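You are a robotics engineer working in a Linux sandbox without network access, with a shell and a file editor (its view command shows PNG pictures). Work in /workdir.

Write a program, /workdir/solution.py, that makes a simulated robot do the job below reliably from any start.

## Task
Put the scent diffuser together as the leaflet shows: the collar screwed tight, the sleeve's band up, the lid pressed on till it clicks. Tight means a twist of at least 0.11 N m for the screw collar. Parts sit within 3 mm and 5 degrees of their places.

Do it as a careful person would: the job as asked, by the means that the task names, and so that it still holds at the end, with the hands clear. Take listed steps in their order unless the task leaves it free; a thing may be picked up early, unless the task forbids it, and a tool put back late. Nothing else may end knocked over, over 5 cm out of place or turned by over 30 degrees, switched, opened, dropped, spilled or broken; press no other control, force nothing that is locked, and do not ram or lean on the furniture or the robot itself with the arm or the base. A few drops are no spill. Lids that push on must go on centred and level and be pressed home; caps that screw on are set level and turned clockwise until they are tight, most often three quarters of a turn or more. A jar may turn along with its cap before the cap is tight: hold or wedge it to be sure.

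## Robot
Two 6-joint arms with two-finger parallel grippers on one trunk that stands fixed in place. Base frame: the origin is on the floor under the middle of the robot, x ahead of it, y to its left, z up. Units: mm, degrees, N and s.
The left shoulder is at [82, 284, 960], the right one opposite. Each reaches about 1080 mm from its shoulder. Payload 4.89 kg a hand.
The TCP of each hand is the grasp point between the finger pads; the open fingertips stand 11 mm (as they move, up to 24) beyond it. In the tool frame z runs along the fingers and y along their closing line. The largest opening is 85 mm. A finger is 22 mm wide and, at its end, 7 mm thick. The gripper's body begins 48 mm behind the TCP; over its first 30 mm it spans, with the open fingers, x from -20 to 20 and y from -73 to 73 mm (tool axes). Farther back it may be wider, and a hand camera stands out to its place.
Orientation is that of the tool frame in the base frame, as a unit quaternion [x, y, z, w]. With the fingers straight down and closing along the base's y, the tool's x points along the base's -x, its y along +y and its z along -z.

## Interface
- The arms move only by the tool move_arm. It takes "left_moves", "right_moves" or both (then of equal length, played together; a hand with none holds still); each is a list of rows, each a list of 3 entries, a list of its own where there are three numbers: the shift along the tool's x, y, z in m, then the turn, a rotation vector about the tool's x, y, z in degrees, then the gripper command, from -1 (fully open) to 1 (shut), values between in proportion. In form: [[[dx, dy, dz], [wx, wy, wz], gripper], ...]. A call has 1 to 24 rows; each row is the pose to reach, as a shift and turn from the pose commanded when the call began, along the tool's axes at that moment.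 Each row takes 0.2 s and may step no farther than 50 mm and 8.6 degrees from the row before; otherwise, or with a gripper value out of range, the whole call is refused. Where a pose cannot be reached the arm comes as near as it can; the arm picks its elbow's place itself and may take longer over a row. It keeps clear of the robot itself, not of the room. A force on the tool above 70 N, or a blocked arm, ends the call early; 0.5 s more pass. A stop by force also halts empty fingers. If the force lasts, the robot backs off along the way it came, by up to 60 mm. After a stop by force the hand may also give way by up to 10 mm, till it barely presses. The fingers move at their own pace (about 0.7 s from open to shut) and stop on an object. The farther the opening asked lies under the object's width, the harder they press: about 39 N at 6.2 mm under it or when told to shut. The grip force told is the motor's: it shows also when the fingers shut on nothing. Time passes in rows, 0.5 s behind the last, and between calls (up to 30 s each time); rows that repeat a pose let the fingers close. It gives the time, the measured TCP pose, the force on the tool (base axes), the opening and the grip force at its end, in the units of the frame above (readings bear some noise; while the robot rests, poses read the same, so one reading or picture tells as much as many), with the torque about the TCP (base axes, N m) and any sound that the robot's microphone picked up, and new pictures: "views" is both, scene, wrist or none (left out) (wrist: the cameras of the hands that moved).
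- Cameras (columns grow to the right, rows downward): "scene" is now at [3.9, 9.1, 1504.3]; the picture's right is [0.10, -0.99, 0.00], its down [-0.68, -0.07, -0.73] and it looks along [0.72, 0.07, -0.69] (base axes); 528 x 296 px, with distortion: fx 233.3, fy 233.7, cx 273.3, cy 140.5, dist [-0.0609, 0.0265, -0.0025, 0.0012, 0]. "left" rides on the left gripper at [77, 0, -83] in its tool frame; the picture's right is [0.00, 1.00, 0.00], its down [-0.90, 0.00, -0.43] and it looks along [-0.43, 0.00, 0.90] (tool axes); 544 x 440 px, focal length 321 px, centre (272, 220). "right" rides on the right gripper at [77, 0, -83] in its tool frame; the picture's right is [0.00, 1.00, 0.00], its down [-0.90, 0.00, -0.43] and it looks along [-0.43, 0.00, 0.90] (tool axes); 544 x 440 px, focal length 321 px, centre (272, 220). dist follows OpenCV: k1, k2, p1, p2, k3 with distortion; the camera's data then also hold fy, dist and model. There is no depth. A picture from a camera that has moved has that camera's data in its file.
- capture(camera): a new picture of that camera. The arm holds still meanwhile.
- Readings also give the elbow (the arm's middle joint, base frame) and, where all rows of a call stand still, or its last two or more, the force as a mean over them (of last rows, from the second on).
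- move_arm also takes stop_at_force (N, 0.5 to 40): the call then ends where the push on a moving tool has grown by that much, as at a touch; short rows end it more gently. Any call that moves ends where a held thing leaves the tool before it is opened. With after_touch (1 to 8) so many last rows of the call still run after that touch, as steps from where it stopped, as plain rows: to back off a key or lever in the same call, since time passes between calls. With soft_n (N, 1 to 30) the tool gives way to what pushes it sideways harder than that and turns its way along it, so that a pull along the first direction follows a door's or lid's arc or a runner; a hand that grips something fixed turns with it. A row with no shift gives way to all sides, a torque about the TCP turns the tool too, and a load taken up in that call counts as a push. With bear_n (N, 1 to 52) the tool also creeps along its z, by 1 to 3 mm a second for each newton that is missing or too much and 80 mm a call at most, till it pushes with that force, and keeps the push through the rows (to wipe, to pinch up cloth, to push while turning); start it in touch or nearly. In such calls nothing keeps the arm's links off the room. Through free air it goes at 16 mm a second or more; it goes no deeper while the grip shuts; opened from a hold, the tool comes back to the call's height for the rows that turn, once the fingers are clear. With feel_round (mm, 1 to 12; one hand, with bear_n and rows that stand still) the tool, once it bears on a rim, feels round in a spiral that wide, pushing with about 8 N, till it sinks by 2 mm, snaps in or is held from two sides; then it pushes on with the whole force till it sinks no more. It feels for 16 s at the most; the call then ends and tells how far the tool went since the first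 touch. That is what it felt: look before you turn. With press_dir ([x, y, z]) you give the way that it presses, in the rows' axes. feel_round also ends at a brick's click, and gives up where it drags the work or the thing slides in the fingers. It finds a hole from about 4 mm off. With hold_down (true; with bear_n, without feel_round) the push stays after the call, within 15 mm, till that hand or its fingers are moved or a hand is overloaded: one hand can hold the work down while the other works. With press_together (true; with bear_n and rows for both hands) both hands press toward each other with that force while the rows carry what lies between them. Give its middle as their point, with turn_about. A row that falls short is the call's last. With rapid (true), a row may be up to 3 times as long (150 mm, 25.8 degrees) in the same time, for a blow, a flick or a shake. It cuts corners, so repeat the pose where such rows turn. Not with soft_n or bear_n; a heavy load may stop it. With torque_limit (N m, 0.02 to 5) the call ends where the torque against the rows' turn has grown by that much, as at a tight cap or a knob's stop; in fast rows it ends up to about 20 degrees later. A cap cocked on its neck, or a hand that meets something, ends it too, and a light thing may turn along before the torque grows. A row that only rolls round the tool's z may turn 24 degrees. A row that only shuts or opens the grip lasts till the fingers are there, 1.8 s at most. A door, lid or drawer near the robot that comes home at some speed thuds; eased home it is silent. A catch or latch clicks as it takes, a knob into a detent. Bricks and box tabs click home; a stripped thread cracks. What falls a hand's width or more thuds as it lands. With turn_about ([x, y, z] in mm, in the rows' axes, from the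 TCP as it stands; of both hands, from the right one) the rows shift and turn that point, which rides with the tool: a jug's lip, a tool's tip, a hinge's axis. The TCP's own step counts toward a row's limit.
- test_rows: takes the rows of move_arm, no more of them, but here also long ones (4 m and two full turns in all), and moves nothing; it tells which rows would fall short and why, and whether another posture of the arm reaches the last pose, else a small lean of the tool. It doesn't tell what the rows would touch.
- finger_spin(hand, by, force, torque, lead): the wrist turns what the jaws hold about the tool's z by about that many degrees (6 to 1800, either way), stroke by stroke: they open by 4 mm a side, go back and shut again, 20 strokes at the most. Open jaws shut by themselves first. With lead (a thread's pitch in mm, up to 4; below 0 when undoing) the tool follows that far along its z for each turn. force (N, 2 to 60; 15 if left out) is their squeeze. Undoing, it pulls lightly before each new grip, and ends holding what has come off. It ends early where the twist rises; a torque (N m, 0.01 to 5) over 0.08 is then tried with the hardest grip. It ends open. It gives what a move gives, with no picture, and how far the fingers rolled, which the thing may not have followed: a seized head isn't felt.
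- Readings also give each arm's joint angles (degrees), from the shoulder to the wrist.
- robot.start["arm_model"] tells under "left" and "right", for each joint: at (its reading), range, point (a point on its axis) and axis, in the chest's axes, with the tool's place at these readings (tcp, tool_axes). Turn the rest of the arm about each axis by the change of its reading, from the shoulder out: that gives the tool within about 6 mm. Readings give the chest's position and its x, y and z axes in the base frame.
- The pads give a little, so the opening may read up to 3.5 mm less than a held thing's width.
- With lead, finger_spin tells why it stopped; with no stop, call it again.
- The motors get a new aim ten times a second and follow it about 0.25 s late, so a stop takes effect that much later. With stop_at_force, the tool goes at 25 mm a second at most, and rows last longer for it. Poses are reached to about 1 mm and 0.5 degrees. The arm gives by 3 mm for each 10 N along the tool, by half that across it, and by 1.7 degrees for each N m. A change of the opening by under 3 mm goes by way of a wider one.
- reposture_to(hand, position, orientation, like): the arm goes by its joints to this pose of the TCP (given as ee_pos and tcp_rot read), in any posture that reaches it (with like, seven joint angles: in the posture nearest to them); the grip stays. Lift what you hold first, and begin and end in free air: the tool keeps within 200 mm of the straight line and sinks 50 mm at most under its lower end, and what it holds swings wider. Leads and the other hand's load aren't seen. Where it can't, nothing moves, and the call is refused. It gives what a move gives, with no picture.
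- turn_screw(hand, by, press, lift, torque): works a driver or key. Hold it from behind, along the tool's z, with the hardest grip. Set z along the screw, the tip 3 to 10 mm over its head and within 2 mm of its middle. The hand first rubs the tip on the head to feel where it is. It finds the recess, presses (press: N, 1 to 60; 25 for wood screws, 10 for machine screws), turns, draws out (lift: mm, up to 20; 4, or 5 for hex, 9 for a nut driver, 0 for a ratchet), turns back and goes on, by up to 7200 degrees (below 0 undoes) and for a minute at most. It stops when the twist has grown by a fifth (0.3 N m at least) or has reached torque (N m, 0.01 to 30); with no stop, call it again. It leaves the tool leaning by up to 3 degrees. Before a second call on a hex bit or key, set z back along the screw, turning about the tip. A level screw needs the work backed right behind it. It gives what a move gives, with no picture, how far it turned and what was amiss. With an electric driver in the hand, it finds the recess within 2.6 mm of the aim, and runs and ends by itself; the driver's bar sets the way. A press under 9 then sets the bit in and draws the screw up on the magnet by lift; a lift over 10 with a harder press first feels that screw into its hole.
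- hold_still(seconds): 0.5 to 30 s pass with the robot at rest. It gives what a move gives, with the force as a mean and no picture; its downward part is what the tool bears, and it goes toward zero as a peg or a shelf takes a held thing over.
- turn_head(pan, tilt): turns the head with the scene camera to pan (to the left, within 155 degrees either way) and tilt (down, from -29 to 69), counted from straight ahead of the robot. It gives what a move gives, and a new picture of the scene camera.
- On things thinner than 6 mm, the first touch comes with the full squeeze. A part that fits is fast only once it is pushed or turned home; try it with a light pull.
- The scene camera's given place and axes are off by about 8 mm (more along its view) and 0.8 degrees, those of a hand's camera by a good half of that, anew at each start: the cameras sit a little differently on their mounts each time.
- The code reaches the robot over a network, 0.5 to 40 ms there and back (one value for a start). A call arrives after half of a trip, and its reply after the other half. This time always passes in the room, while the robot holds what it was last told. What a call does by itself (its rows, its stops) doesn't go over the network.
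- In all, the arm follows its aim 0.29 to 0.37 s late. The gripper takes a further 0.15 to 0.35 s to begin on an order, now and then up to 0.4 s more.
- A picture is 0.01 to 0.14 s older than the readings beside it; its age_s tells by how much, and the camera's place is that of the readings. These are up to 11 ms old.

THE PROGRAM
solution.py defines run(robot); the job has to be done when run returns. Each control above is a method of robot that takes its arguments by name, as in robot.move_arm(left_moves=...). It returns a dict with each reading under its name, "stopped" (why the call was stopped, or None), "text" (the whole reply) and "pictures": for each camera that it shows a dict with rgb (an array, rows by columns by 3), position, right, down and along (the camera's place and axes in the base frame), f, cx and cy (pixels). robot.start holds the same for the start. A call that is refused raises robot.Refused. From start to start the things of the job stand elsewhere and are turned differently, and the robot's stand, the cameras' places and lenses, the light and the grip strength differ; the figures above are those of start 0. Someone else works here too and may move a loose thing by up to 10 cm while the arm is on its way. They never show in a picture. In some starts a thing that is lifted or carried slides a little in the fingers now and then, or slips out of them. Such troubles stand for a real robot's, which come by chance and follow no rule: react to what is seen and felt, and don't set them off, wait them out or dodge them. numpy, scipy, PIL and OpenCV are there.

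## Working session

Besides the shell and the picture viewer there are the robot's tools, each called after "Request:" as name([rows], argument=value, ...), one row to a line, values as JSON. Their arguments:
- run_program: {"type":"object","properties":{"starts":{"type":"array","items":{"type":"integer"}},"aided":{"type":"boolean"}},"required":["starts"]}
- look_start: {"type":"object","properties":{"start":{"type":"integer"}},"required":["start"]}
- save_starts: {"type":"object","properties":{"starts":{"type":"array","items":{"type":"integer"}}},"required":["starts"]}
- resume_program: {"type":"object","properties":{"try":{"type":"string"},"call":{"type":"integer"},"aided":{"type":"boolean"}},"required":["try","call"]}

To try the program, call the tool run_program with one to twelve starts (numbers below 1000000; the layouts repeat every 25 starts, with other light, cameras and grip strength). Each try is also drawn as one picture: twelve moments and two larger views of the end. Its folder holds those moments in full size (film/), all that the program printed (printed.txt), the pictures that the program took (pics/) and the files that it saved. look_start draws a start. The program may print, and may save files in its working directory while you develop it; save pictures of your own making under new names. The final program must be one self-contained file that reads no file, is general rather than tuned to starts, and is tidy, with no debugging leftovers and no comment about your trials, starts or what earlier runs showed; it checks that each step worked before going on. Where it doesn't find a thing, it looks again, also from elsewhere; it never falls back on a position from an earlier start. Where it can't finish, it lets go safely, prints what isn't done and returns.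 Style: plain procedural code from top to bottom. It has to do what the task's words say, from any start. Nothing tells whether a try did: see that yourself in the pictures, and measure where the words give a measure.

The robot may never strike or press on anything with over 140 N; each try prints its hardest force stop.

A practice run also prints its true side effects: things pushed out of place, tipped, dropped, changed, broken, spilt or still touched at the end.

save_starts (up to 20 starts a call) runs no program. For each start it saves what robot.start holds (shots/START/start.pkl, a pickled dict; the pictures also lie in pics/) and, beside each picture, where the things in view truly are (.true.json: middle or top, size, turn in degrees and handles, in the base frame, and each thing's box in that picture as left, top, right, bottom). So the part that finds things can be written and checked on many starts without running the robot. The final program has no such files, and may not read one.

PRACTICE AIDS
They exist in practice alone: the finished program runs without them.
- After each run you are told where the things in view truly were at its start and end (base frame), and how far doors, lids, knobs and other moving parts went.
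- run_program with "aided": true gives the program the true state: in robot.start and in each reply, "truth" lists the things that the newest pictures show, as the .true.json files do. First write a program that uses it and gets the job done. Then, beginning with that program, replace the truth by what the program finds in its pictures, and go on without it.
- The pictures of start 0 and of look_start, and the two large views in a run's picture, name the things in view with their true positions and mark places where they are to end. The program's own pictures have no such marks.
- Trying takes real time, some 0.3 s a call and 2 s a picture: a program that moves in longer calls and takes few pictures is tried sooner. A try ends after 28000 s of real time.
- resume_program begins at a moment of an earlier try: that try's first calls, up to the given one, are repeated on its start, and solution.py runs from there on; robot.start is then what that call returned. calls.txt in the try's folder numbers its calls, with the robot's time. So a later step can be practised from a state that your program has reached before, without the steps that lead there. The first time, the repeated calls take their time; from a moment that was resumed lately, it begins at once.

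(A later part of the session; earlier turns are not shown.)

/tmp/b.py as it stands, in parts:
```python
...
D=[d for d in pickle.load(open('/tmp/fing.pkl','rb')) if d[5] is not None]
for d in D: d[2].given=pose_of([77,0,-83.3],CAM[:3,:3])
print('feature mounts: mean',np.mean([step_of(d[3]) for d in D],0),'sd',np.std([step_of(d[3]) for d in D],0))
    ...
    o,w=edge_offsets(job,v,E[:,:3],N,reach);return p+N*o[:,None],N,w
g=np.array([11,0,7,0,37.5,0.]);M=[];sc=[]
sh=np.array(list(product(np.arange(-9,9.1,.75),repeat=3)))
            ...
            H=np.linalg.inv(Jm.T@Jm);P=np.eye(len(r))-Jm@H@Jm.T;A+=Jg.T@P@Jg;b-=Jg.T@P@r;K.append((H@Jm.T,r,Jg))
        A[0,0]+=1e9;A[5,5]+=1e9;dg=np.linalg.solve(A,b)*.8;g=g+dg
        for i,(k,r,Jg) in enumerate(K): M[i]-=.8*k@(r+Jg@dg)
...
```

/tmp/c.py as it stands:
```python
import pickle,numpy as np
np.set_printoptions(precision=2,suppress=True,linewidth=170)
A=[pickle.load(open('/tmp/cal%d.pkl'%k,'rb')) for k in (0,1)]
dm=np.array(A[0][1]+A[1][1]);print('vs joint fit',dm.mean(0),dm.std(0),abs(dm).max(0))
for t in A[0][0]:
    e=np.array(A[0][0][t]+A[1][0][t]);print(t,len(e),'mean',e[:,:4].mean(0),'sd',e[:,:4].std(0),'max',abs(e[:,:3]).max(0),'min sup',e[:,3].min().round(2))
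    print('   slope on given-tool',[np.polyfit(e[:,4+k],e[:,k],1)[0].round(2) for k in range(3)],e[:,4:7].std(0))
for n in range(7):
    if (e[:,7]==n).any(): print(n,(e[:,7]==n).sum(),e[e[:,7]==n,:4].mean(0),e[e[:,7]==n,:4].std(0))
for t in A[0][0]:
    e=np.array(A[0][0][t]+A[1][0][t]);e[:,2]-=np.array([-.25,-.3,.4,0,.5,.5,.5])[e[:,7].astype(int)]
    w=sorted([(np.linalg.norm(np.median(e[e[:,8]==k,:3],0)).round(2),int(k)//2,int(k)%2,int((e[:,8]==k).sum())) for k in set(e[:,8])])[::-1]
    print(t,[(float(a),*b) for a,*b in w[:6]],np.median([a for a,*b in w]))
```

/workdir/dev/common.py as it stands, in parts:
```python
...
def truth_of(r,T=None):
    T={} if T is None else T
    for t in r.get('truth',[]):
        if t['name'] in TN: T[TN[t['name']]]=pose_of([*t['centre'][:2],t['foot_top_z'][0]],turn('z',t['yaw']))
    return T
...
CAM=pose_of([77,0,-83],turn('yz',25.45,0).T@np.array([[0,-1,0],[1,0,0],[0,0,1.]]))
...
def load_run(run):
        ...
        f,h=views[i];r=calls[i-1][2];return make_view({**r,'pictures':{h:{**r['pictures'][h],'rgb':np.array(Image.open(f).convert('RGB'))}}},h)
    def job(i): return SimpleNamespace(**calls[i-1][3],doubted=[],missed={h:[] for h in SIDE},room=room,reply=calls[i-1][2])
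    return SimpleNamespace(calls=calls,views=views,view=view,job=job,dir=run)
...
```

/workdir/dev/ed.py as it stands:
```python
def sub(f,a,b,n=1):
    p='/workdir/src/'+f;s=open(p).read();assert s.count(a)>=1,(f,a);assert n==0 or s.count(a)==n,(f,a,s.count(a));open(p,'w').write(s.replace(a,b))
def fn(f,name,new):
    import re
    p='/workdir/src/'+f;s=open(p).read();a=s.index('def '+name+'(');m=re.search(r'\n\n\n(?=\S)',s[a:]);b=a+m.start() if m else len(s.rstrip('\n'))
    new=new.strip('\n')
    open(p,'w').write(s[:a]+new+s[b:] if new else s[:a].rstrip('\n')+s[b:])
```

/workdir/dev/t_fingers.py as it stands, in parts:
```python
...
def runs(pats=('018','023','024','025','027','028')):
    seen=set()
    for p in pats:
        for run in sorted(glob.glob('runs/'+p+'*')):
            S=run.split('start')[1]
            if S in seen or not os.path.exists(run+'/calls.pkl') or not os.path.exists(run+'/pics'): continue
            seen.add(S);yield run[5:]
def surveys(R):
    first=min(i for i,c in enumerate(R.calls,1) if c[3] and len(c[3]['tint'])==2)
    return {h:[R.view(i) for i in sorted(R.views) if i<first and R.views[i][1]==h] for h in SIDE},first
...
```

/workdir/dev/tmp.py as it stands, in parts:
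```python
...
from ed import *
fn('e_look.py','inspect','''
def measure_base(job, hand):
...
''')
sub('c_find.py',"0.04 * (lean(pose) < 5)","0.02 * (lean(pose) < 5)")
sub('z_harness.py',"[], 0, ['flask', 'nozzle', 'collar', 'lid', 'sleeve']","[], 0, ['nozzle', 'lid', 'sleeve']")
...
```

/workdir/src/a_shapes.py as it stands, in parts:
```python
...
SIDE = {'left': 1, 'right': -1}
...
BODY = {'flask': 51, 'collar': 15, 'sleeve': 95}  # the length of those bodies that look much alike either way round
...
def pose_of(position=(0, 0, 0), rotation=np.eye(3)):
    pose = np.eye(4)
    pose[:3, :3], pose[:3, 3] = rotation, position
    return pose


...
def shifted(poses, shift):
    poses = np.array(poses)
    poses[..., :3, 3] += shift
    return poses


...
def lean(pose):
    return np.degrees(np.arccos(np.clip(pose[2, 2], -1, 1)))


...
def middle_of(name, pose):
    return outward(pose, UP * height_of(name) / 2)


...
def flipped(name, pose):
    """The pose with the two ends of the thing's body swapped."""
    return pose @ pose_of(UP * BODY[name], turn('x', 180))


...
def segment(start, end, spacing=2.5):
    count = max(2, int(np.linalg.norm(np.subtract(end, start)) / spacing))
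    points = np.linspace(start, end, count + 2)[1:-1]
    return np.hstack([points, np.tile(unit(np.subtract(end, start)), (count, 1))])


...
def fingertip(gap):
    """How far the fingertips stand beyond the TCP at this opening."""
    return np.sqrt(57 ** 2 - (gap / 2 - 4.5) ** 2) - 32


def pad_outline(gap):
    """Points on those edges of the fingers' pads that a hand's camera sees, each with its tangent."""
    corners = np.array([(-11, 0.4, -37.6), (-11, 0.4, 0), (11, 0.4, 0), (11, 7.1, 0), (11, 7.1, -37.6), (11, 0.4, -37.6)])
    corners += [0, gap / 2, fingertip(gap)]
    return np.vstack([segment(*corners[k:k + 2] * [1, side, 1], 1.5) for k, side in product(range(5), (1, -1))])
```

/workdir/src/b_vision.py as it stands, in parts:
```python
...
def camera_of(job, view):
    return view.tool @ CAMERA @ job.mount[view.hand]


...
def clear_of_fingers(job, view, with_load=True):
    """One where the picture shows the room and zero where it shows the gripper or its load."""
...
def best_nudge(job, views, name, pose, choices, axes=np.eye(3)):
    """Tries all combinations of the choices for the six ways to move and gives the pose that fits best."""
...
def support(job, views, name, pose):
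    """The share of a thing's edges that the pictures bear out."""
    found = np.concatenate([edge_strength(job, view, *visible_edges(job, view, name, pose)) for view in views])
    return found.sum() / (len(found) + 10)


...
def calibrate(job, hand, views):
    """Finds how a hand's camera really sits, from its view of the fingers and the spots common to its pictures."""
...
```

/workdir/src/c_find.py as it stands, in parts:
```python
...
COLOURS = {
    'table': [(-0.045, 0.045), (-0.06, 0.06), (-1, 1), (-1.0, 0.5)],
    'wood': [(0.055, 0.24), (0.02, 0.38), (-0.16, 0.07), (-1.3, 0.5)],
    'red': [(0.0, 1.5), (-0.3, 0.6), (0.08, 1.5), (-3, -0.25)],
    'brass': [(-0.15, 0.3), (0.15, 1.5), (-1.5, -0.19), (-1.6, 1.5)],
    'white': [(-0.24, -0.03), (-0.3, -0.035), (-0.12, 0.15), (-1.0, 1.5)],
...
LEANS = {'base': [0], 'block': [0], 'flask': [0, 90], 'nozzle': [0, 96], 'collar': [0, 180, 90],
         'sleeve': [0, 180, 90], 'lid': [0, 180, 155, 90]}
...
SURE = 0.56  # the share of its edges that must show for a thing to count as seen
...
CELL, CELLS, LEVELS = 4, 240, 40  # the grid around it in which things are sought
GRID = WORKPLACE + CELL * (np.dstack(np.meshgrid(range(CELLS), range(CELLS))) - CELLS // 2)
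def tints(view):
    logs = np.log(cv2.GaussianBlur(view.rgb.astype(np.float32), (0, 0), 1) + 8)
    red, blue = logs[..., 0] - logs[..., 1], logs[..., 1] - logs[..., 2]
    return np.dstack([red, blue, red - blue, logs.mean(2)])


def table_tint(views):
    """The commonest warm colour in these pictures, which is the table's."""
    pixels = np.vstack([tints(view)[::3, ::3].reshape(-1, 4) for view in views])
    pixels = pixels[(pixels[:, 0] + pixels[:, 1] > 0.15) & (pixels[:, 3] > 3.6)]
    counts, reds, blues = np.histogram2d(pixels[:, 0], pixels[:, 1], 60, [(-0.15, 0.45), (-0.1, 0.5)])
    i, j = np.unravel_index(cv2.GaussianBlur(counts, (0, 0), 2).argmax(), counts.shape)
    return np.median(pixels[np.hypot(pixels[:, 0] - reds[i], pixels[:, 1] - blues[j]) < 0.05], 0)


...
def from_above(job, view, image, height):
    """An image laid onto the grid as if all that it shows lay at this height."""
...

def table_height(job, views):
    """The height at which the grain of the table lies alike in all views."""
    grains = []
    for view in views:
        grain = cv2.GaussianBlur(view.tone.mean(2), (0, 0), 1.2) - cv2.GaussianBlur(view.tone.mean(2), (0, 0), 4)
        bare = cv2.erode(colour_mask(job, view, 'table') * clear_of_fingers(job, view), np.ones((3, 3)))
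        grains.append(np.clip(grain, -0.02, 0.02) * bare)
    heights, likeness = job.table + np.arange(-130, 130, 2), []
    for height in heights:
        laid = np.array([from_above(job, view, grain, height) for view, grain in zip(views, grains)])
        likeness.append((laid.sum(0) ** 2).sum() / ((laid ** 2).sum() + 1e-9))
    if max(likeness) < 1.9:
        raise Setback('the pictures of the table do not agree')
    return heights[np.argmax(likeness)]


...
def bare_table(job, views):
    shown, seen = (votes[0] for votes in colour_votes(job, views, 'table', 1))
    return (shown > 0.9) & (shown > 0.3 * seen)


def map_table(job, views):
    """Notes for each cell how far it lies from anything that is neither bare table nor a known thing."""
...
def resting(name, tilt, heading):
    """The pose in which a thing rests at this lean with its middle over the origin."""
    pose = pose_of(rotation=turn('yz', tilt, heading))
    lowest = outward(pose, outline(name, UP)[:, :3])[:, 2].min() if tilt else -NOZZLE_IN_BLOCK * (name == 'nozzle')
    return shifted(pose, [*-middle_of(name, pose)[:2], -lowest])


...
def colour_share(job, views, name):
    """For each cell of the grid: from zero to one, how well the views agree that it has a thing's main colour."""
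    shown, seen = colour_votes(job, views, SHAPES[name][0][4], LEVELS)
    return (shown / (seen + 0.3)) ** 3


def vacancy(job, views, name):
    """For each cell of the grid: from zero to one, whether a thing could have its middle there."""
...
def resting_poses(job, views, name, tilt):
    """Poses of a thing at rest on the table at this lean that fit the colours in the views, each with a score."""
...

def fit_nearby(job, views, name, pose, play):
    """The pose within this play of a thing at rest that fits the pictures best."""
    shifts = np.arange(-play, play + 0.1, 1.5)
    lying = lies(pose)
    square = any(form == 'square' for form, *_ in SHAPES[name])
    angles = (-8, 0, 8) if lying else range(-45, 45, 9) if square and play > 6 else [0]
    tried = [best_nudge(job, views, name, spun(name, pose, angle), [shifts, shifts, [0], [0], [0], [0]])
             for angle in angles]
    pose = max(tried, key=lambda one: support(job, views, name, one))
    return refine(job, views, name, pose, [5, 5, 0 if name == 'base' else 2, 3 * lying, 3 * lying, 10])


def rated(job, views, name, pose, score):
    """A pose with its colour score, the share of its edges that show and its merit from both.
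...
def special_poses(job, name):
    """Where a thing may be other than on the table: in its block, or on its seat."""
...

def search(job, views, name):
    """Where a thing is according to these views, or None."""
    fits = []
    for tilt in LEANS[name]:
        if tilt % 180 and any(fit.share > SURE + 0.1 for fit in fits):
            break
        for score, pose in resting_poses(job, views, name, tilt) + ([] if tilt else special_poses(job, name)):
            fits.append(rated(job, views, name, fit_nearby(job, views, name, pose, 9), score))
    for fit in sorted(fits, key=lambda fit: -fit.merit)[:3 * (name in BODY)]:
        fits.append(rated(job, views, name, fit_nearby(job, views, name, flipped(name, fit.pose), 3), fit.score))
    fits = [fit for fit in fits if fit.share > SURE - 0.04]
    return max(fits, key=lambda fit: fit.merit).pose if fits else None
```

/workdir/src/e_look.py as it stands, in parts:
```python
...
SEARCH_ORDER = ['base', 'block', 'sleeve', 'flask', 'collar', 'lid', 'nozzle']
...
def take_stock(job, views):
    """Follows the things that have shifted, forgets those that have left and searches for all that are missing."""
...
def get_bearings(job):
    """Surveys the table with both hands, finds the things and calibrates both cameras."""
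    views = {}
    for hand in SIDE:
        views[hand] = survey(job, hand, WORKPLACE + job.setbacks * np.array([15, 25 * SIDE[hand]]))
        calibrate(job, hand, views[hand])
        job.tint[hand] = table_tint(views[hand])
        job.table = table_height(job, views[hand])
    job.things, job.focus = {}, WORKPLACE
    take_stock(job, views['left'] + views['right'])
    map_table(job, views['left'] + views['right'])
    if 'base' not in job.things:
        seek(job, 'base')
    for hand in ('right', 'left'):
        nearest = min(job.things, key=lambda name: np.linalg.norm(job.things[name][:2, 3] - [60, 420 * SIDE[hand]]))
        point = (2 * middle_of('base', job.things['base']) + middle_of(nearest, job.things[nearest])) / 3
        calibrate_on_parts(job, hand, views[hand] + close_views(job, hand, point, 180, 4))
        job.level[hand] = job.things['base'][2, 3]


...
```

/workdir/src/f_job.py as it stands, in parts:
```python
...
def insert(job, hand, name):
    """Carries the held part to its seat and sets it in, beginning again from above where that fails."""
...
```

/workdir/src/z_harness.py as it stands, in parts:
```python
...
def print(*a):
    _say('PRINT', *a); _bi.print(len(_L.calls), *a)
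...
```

View /tmp/o.png

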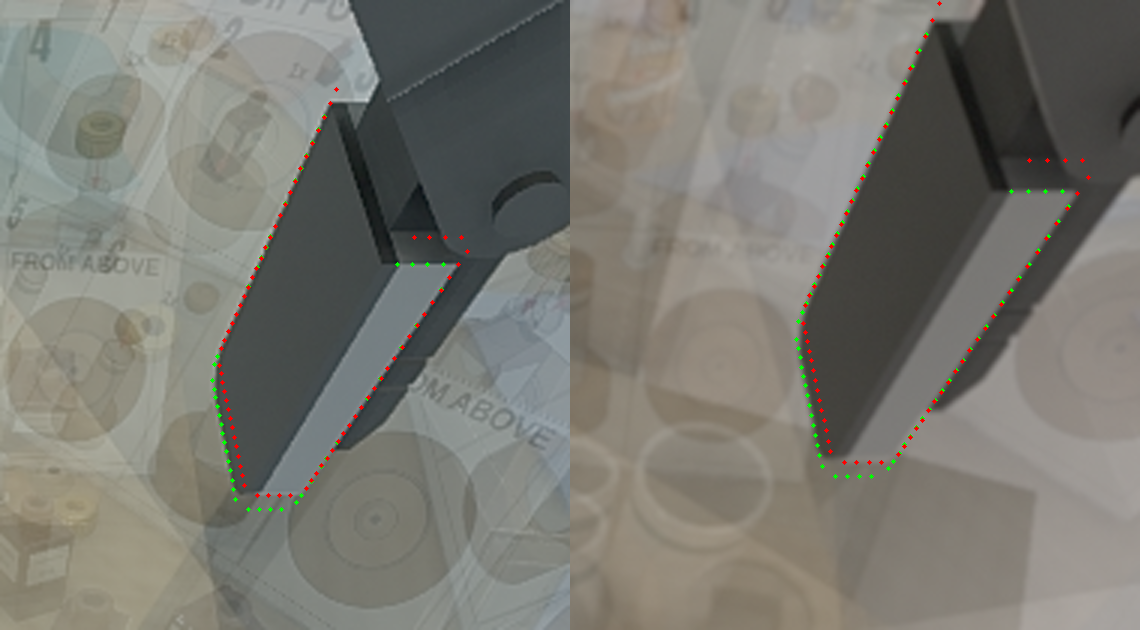

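```bash
cd /workdir && python3 - <<'E'
s=open('/tmp/b.py').read()
s=s.replace("g=np.array([11,0,7,0,37.5,0.])","g=np.array([11,0.3,7,-2.6,35.,0.])").replace("d[2].given=pose_of([77,0,-83.3],CAM[:3,:3])","d[2].given=CAMERA")
open('/tmp/b.py','w').write(s)
E
python3 /tmp/b.py | tail -12; sed -i 's/A\[0,0\]+=1e9;A\[5,5\]+=1e9;/A[5,5]+=1e9;/' /tmp/b.py;  python3 /tmp/b.py | tail -7
```

```text
[ 77.     0.   -83.3  -19.96 -19.96  88.38] [ 77.     0.   -83.3  -19.96 -19.96  88.38] [321, 321, 321, 321, 321, 321, 321, 321] [84.8, 84.9, 85.0, 85.1, 85.2, 85.3, 85.4, 85.5]
coarse shift mean [-0.5  -0.04  0.73  0.93] sd [0.96 0.28 1.76 0.02] min score 0.8612200981249203
[11.    0.93  7.89 -0.1  36.66 -0.  ] rms 0.46 M-F sd [0.32 0.45 1.89 0.02 0.03 0.04] M mean [ 0.15 -1.07 -0.45  0.    0.07 -0.02] sd [3.1  3.   5.26 0.26 0.3  0.28]
[11.    0.61  7.36  0.42 37.63 -0.  ] rms 0.34 M-F sd [0.31 0.47 1.88 0.02 0.04 0.06] M mean [ 0.15 -0.62 -0.03 -0.02  0.07 -0.02] sd [3.07 2.99 5.22 0.26 0.3  0.28]
[11.    0.48  7.15  0.29 37.67 -0.  ] rms 0.25 M-F sd [0.3  0.46 1.87 0.02 0.04 0.07] M mean [ 0.14 -0.36  0.19 -0.03  0.07 -0.02] sd [3.06 2.97 5.2  0.26 0.3  0.28]
[11.    0.42  7.06  0.2  37.66 -0.  ] rms 0.25 M-F sd [0.3  0.47 1.87 0.02 0.04 0.07] M mean [ 0.14 -0.26  0.27 -0.04  0.07 -0.02] sd [3.05 2.97 5.19 0.26 0.3  0.28]
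[11.    0.41  7.04  0.18 37.66 -0.  ] rms 0.25 M-F sd [0.3  0.47 1.87 0.02 0.04 0.07] M mean [ 0.14 -0.23  0.29 -0.04  0.07 -0.02] sd [3.05 2.97 5.19 0.26 0.3  0.28]
[ 0.1  0.1  0.1  0.   0.  -0.   0.  -0.  -0.  -0.  -0.  -0.4 -0.4  0.1  0.1  0.1  0.1  0.1  0.1 -0.7 -0.   0.  -0.  -0.  -0.5 -0.2 -0.3  0.2  0.1  0.1  0.1  0.1  0.1
  0.   0.   0.   0.1  0.1  0.1 -0.3 -0.1 -0.1 -0.1 -0.  -0.  -0.  -0.   0.   0.   0.   0.   0.3  0.4 -0.1 -0.1 -0.  -0.  -0.  -0.1  0.7  0.   0.   0.   0.   0.4  0.2
  0.2 -0.1 -0.1 -0.1 -0.1 -0.  -0.  -0.  -0.   0.  -0.1 -0.1 -0.   0.3]
[0.9 1.  1.  1.  1.  1.  1.  1.  1.  1.  1.  1.  1.  1.  1.  1.  1.  1.  1.  0.9 0.2 0.2 0.2 0.2 0.6 0.8 0.8 0.9 1.  1.  1.  1.  1.  1.  1.  1.  1.  1.  1.  1.  0.9 1.
 1.  1.  1.  1.  1.  1.  1.  1.  1.  1.  1.  1.  1.  1.  1.  1.  1.  0.9 0.2 0.2 0.2 0.2 0.5 0.6 0.7 0.8 1.  1.  1.  1.  1.  1.  1.  1.  1.  1.  1.  1. ]
[ 9.57 -0.3   8.11 -1.32 34.98  0.  ] rms 0.26 M-F sd [0.3  0.47 1.89 0.04 0.04 0.07] M mean [ 0.16 -0.21  0.31 -0.04  0.07 -0.01] sd [3.06 3.04 5.23 0.26 0.3  0.28]
[ 9.57 -0.3   8.11 -1.32 34.98  0.  ] rms 0.26 M-F sd [0.3  0.47 1.89 0.04 0.04 0.07] M mean [ 0.16 -0.21  0.31 -0.04  0.07 -0.01] sd [3.06 3.04 5.23 0.26 0.3  0.28]
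[ 0.1  0.1  0.   0.   0.  -0.  -0.  -0.  -0.  -0.  -0.  -0.4 -0.5  0.   0.1  0.1  0.1  0.1  0.1  0.1  0.1 -0.3  0.1  0.  -0.2 -0.3  0.2  0.1  0.1  0.   0.   0.   0.
  0.1  0.  -0.   0.1  0.1 -0.   0.  -0.1 -0.1 -0.  -0.  -0.  -0.  -0.   0.   0.   0.   0.   0.4  0.5 -0.  -0.  -0.1 -0.  -0.1 -0.1 -0.1 -0.1  0.5  0.   0.1  0.2  0.2
 -0.1 -0.1 -0.1 -0.1 -0.1 -0.  -0.  -0.  -0.   0.   0.   0.   0.1  0. ]
[1.  1.  1.  1.  1.  1.  1.  1.  1.  1.  1.  1.  1.  1.  1.  1.  1.  1.  1.  1.  1.  0.9 0.8 0.8 0.8 0.8 0.8 1.  1.  1.  1.  1.  1.  1.  1.  1.  1.  1.  1.  0.8 1.  1.
 1.  1.  1.  1.  1.  1.  1.  1.  1.  1.  1.  1.  1.  1.  1.  1.  1.  1.  1.  0.9 0.8 0.8 0.7 0.7 0.7 1.  1.  1.  1.  1.  1.  1.  1.  1.  1.  1.  1.  0.8]
```

```bash
cd /workdir && python3 - <<'E'
import sys;sys.path.insert(0,'/workdir/dev')
from ed import *
fn('a_shapes.py','pad_outline','''def pad_outline(gap):
    """Points on those edges of the fingers' pads that a hand's camera sees, each with its tangent."""
    x, inner, outer, tip, root = 9.6, gap / 2 - 0.3, gap / 2 + 8.1, fingertip(gap) - 1.3, fingertip(gap) - 36.3
    corners = np.array([(-x, inner, root), (-x, inner, tip), (x, inner, tip), (x, outer, tip), (x, outer, root),
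                        (x, inner, root)])
    return np.vstack([segment(*corners[k:k + 2] * [1, side, 1], 1.5) for k, side in product(range(5), (1, -1))])
''')
E
(python3 dev/t_cal.py 0 &  python3 dev/t_cal.py 1; wait) 2>&1 | tail; python3 /tmp/c.py | grep -v "slope"
```

```text
vs joint fit [ 0.05 -0.01  0.02  0.   -0.02  0.01] [0.23 0.13 0.06 0.08 0.09 0.06] [0.63 0.37 0.18 0.21 0.24 0.21]
old 1023 mean [-0.25  0.01 -0.38  0.78] sd [0.55 0.49 0.95 0.06] max [4.06 7.09 4.41] min sup 0.37
fing 1023 mean [-0.31  0.   -0.35  0.78] sd [0.55 0.49 0.77 0.06] max [5.38 7.6  4.93] min sup 0.37
new 1023 mean [-0.22  0.01 -0.11  0.78] sd [0.49 0.47 0.71 0.06] max [5.28 7.37 4.67] min sup 0.38
0 470 [-0.46  0.13 -0.51  0.76] [0.42 0.41 0.69 0.04]
1 120 [-0.03 -0.13 -0.31  0.82] [0.36 0.38 0.37 0.04]
2 115 [-0.01 -0.12  0.43  0.79] [0.32 0.34 0.51 0.04]
4 129 [ 0.09 -0.04  0.33  0.84] [0.49 0.73 0.45 0.06]
5 95 [-0.08 -0.08  0.41  0.83] [0.68 0.49 0.45 0.07]
6 94 [-0.14 -0.08  0.29  0.72] [0.35 0.35 0.45 0.06]
old [(2.27, 83, 0, 5), (2.24, 82, 1, 19), (2.01, 73, 0, 3), (1.84, 52, 0, 4), (1.81, 78, 1, 4), (1.71, 45, 1, 19)] 0.61
fing [(2.39, 52, 0, 4), (1.34, 48, 0, 5), (1.1, 45, 1, 19), (1.09, 58, 0, 18), (1.09, 51, 1, 31), (1.03, 68, 1, 12)] 0.62
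new [(1.57, 52, 0, 4), (0.9, 56, 1, 3), (0.84, 45, 1, 19), (0.77, 48, 0, 5), (0.73, 58, 0, 18), (0.73, 54, 1, 7)] 0.44
```

```bash
cd /workdir && cat dev/t_search.py; cat > /tmp/a.py <<'E'
__name__='x';exec(open('dev/t_fingers.py').read())
ims=[]
for run in ('028_start76','028_start73','028_start72','027_start61'):
    R=load_run(run);V,first=surveys(R);job=R.job(first+1);h='right';row=[]
    acc=0
    for v in V[h]:
        c=clear_of_fingers(job,v);acc=acc+from_above(job,v,np.dstack([(tints(v)-job.tint[h])[...,:3]*c[...,None],c]),job.table)
    t=acc[...,:3]/(acc[...,3:]+1e-6)
    ims.append(np.vstack([cv2.applyColorMap(np.clip(128+t[...,k]*850,0,255).astype(np.uint8),cv2.COLORMAP_JET)[::-1,::-1,::-1].transpose(1,0,2)[30:210] for k in (0,1)]))
Image.fromarray(np.hstack(ims)).resize((1320,495)).save('/tmp/o.png')
E
python3 /tmp/a.py
```

```text
exec(open('dev/common.py').read())
for run in sorted(glob.glob('runs/'+sys.argv[1]+'*')):
    R=load_run(run[5:]);idx=sorted(R.views)[:10];V=[R.view(i) for i in idx];job=R.job(idx[-1]+1)
    job.room=np.zeros((CELLS,CELLS));job.things={};T={}
    for i in idx: truth_of(R.calls[i-1][2],T)
    t0=time.time();take_stock(job,V)
    print(run[5:],'%.0fs'%(time.time()-t0),' '.join('%s %s'%(n[:2],'MISSING' if n not in job.things else '%.0f%s %.2f'%(np.linalg.norm(middle_of(n,job.things[n])-middle_of(n,T[n])),'' if lean(job.things[n])<3 else ' LEAN',support(job,V,n,job.things[n]))) for n in SEARCH_ORDER))
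R=load_run('023_start43');allv=[i for i in sorted(R.views) if 65<i<=140]
for idx in (allv[:5],allv[5:10],allv[10:15]):
    V=[R.view(i) for i in idx];job=R.job(idx[-1]);job.things.pop('flask',None)
    p=search(job,V,'flask');print(p is not None and (middle_of('flask',p),bearing(p[:,2]),support(job,V,'flask',p)))
```

View /tmp/o.png

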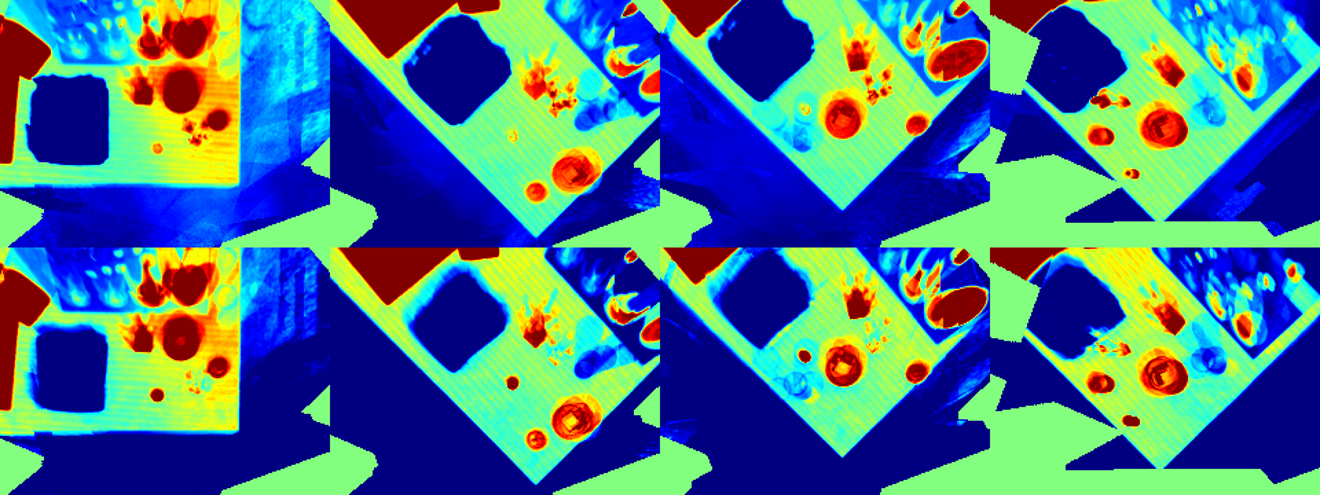

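```bash
cd /workdir && python3 - <<'E'
import sys;sys.path.insert(0,'/workdir/dev')
from ed import *
s=open('src/c_find.py').read()
a=s.index('def table_tint');b=s.index('def table_height')
s=s[:a]+'''def grid_to_picture(job, view, height):
    """The homography that takes the cells of the grid, at this height, into the picture."""
    lens = np.array([[view.f, 0, view.centre[0]], [0, view.f, view.centre[1]], [0, 0, 1]])
    matrix = lens @ np.linalg.inv(camera_of(job, view))[:3]
    return np.c_[matrix[:, :2] * CELL, matrix @ [*GRID[0, 0], height, 1]]


def from_above(job, view, image, height):
    """An image laid onto the grid as if all that it shows lay at this height."""
    plane = grid_to_picture(job, view, height)
    ahead = plane[2, 0] * np.arange(CELLS) + plane[2, 1] * np.arange(CELLS)[:, None] + plane[2, 2] > 1
    laid = cv2.warpPerspective(image, plane, (CELLS, CELLS), flags=cv2.INTER_LINEAR | cv2.WARP_INVERSE_MAP)
    return ahead[..., None] * np.atleast_3d(laid)


def table_tint(job, views):
    """The table's colour for each cell of the grid: the commonest warm colour, followed as the light changes."""
    laid = np.array([from_above(job, view, tints(view) * clear_of_fingers(job, view)[..., None], job.table)
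                     for view in views])
    cells = laid[(laid[..., 0] + laid[..., 1] > 0.15) & (laid[..., 3] > 3.6)]
    counts, reds, blues = np.histogram2d(cells[:, 0], cells[:, 1], 60, [(-0.15, 0.45), (-0.1, 0.5)])
    i, j = np.unravel_index(cv2.GaussianBlur(counts, (0, 0), 2).argmax(), counts.shape)
    tint = np.median(cells[np.hypot(cells[:, 0] - reds[i], cells[:, 1] - blues[j]) < 0.05], 0)
    for _ in range(8):
        alike = (abs(laid - tint) < [0.03, 0.04, 0.04, 0.35]).all(3, keepdims=True).astype(np.float32)
        total, count = (cv2.GaussianBlur(image.sum(0), (0, 0), 50 / CELL) for image in (laid * alike, alike))
        tint = (total + 0.01 * tint) / (count[..., None] + 0.01)
    return tint


def colour_mask(job, view, colour):
    low, high = np.transpose(COLOURS[colour])
    tint = tints(view) - cv2.warpPerspective(job.tint[view.hand], grid_to_picture(job, view, job.table),
                                             view.rgb.shape[1::-1], borderMode=cv2.BORDER_REPLICATE)
    return ((tint > low) & (tint < high)).all(2).astype(np.float32)


'''+s[b:]
s=s.replace('''def fit_nearby(''','''def scanned_poses(job, views, name):
    """The upright poses on the table that fit the edges in the views best, whatever the colours, scored zero."""
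    shifts, tiles = np.arange(-32, 32, 2), np.s_[8::16, 8::16]
    poses = [shifted(resting(name, 0, 0), [*spot, job.table])
             for spot in GRID[tiles][vacancy(job, views, name)[tiles] > 0.3]]
    poses = [best_nudge(job, views, name, pose, [shifts, shifts, [0], [0], [0], [0]]) for pose in poses]
    return [(0, pose) for pose in sorted(poses, key=lambda pose: -rated(job, views, name, pose, 0).share)[:3]]


def fit_nearby(''')
open('src/c_find.py','w').write(s)
fn('c_find.py','search','''def search(job, views, name):
    """Where a thing is according to these views, or None. Unlikely poses are tried only while it is in doubt."""
    fits = []

    def consider(candidates):
        fits.extend(rated(job, views, name, fit_nearby(job, views, name, pose, 9), score) for score, pose in candidates)

    def in_doubt():
        return all(fit.share < SURE + 0.1 or lean(fit.pose) > 8 and name == 'lid' for fit in fits)

    consider(resting_poses(job, views, name, 0) + special_poses(job, name))
    if name != 'nozzle' and in_doubt():
        consider(scanned_poses(job, views, name))
    for tilt in LEANS[name][1:]:
        if tilt == 180 or in_doubt():
            consider(resting_poses(job, views, name, tilt))
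    for fit in sorted(fits, key=lambda fit: -fit.merit)[:3 * (name in BODY)]:
        fits.append(rated(job, views, name, fit_nearby(job, views, name, flipped(name, fit.pose), 3), fit.score))
    fits = [fit for fit in fits if fit.share > (SURE - 0.04 if fit.score else SURE + 0.04)]
    return max(fits, key=lambda fit: fit.merit).pose if fits else None
''')
sub('c_find.py'," or lean(fit.pose) > 8 and name == 'lid'","")
sub('e_look.py',"table_tint(views[hand])","table_tint(job, views[hand])")
s=open('dev/common.py').read()
s=s.replace("def job(i): return SimpleNamespace(**calls[i-1][3],","def job(i): return SimpleNamespace(**{**calls[i-1][3],'tint':{h:np.broadcast_to(t,(CELLS,CELLS,4)).astype(np.float32) for h,t in calls[i-1][3]['tint'].items()}},")
open('dev/common.py','w').write(s)
E
cat > dev/t_search.py <<'E'
__name__='x';exec(open('dev/t_fingers.py').read())
def bearings(run):
    R=load_run(run);V,first=surveys(R);T={}
    for c in R.calls[:first+25]: T={**truth_of(c[2]),**T}
    job=SimpleNamespace(mount={},mount_weight={},tint={},table=754,room=np.zeros((CELLS,CELLS)),things={},mounted={},doubted=[],held=None)
    for h in SIDE: calibrate(job,h,V[h]);job.tint[h]=table_tint(job,V[h]);job.table=table_height(job,V[h])
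    return job,V['left']+V['right'],T
if sys.argv[0].endswith('t_search.py'):
  for run in list(runs(sys.argv[2].split(',')) if len(sys.argv)>2 else runs())[int(sys.argv[1])::2]:
    job,V,T=bearings(run);t0=time.time();take_stock(job,V);map_table(job,V)
    print(run[4:],'%.0f %.0fs area %.0f'%(job.table,time.time()-t0,(job.room>0).sum()*.16),' '.join('%s %s'%(n[:2],'MISSING' if n not in job.things else '%.0f%s %.2f'%(np.linalg.norm(middle_of(n,job.things[n])-middle_of(n,T.get(n,job.things[n]))),'' if lean(job.things[n])<3 else ' LEAN',support(job,V,n,job.things[n]))) for n in SEARCH_ORDER),flush=True)
E
cat > /tmp/a.py <<'E'
exec(open('dev/t_search.py').read())
ims=[]
for run in ('028_start76','028_start73','027_start61','023_start43'):
    job,V,T=bearings(run);t=job.tint['right'];t=t-t[120,120]
    a=cv2.applyColorMap(np.clip(128+t[...,0]*1200,0,255).astype(np.uint8),cv2.COLORMAP_JET)[...,::-1]
    b=np.dstack([bare_table(job,V)*255,*[255*colour_share(job,V,n)[k] for n,k in (('base',5),('sleeve',12))]]).astype(np.uint8)
    ims.append(np.vstack([x[::-1,::-1].transpose(1,0,2)[20:200] for x in (a,b)]))
    for n in ('base','sleeve','lid','collar','flask','block'):
        t0=time.time();c=scanned_poses(job,V,n);print(n[:2],[(round(np.linalg.norm(middle_of(n,p)-middle_of(n,T[n]))),round(support(job,V,n,p),2).item()) for _,p in c],'%.0fs'%(time.time()-t0),end='; ')
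        job.things[n]=T[n]
    print()
Image.fromarray(np.hstack(ims)).resize((1320,495)).save('/tmp/o.png')
E
time python3 /tmp/a.py
```

```text
ba [(2, 0.8), (136, 0.45), (149, 0.41)] 19s; sl [(1, 0.86), (7, 0.72), (224, 0.43)] 15s; li [(2, 0.69), (275, 0.47), (440, 0.44)] 11s; co [(2, 0.91), (192, 0.6), (110, 0.47)] 5s; fl [(2, 0.59), (238, 0.39), (7, 0.38)] 14s; bl [(1, 0.65), (248, 0.44), (132, 0.43)] 8s; 
ba [(3, 0.72), (8, 0.49), (340, 0.42)] 20s; sl [(2, 0.83), (186, 0.38), (212, 0.38)] 15s; li [(2, 0.78), (245, 0.45), (419, 0.44)] 11s; co [(2, 0.89), (143, 0.5), (9, 0.48)] 6s; fl [(3, 0.41), (234, 0.39), (8, 0.37)] 16s; bl [(332, 0.41), (230, 0.4), (228, 0.39)] 10s; 
ba [(0, 0.75), (274, 0.49), (255, 0.44)] 13s; sl [(0, 0.86), (120, 0.47), (281, 0.45)] 10s; li [(0, 0.71), (115, 0.56), (209, 0.51)] 7s; co [(1, 0.88), (136, 0.79), (122, 0.78)] 4s; fl [(4, 0.59), (19, 0.48), (303, 0.44)] 10s; bl [(183, 0.51), (206, 0.5), (145, 0.47)] 6s; 
ba [(2, 0.69), (255, 0.38), (296, 0.37)] 15s; sl [(2, 0.87), (11, 0.5), (309, 0.35)] 12s; li [(3, 0.66), (6, 0.48), (255, 0.48)] 9s; co [(3, 0.79), (296, 0.5), (384, 0.48)] 5s; fl [(4, 0.48), (395, 0.38), (336, 0.31)] 12s; bl [(194, 0.41), (313, 0.39), (306, 0.36)] 7s; 
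real	4m38.701s
user	4m42.294s
sys	0m5.432s
```

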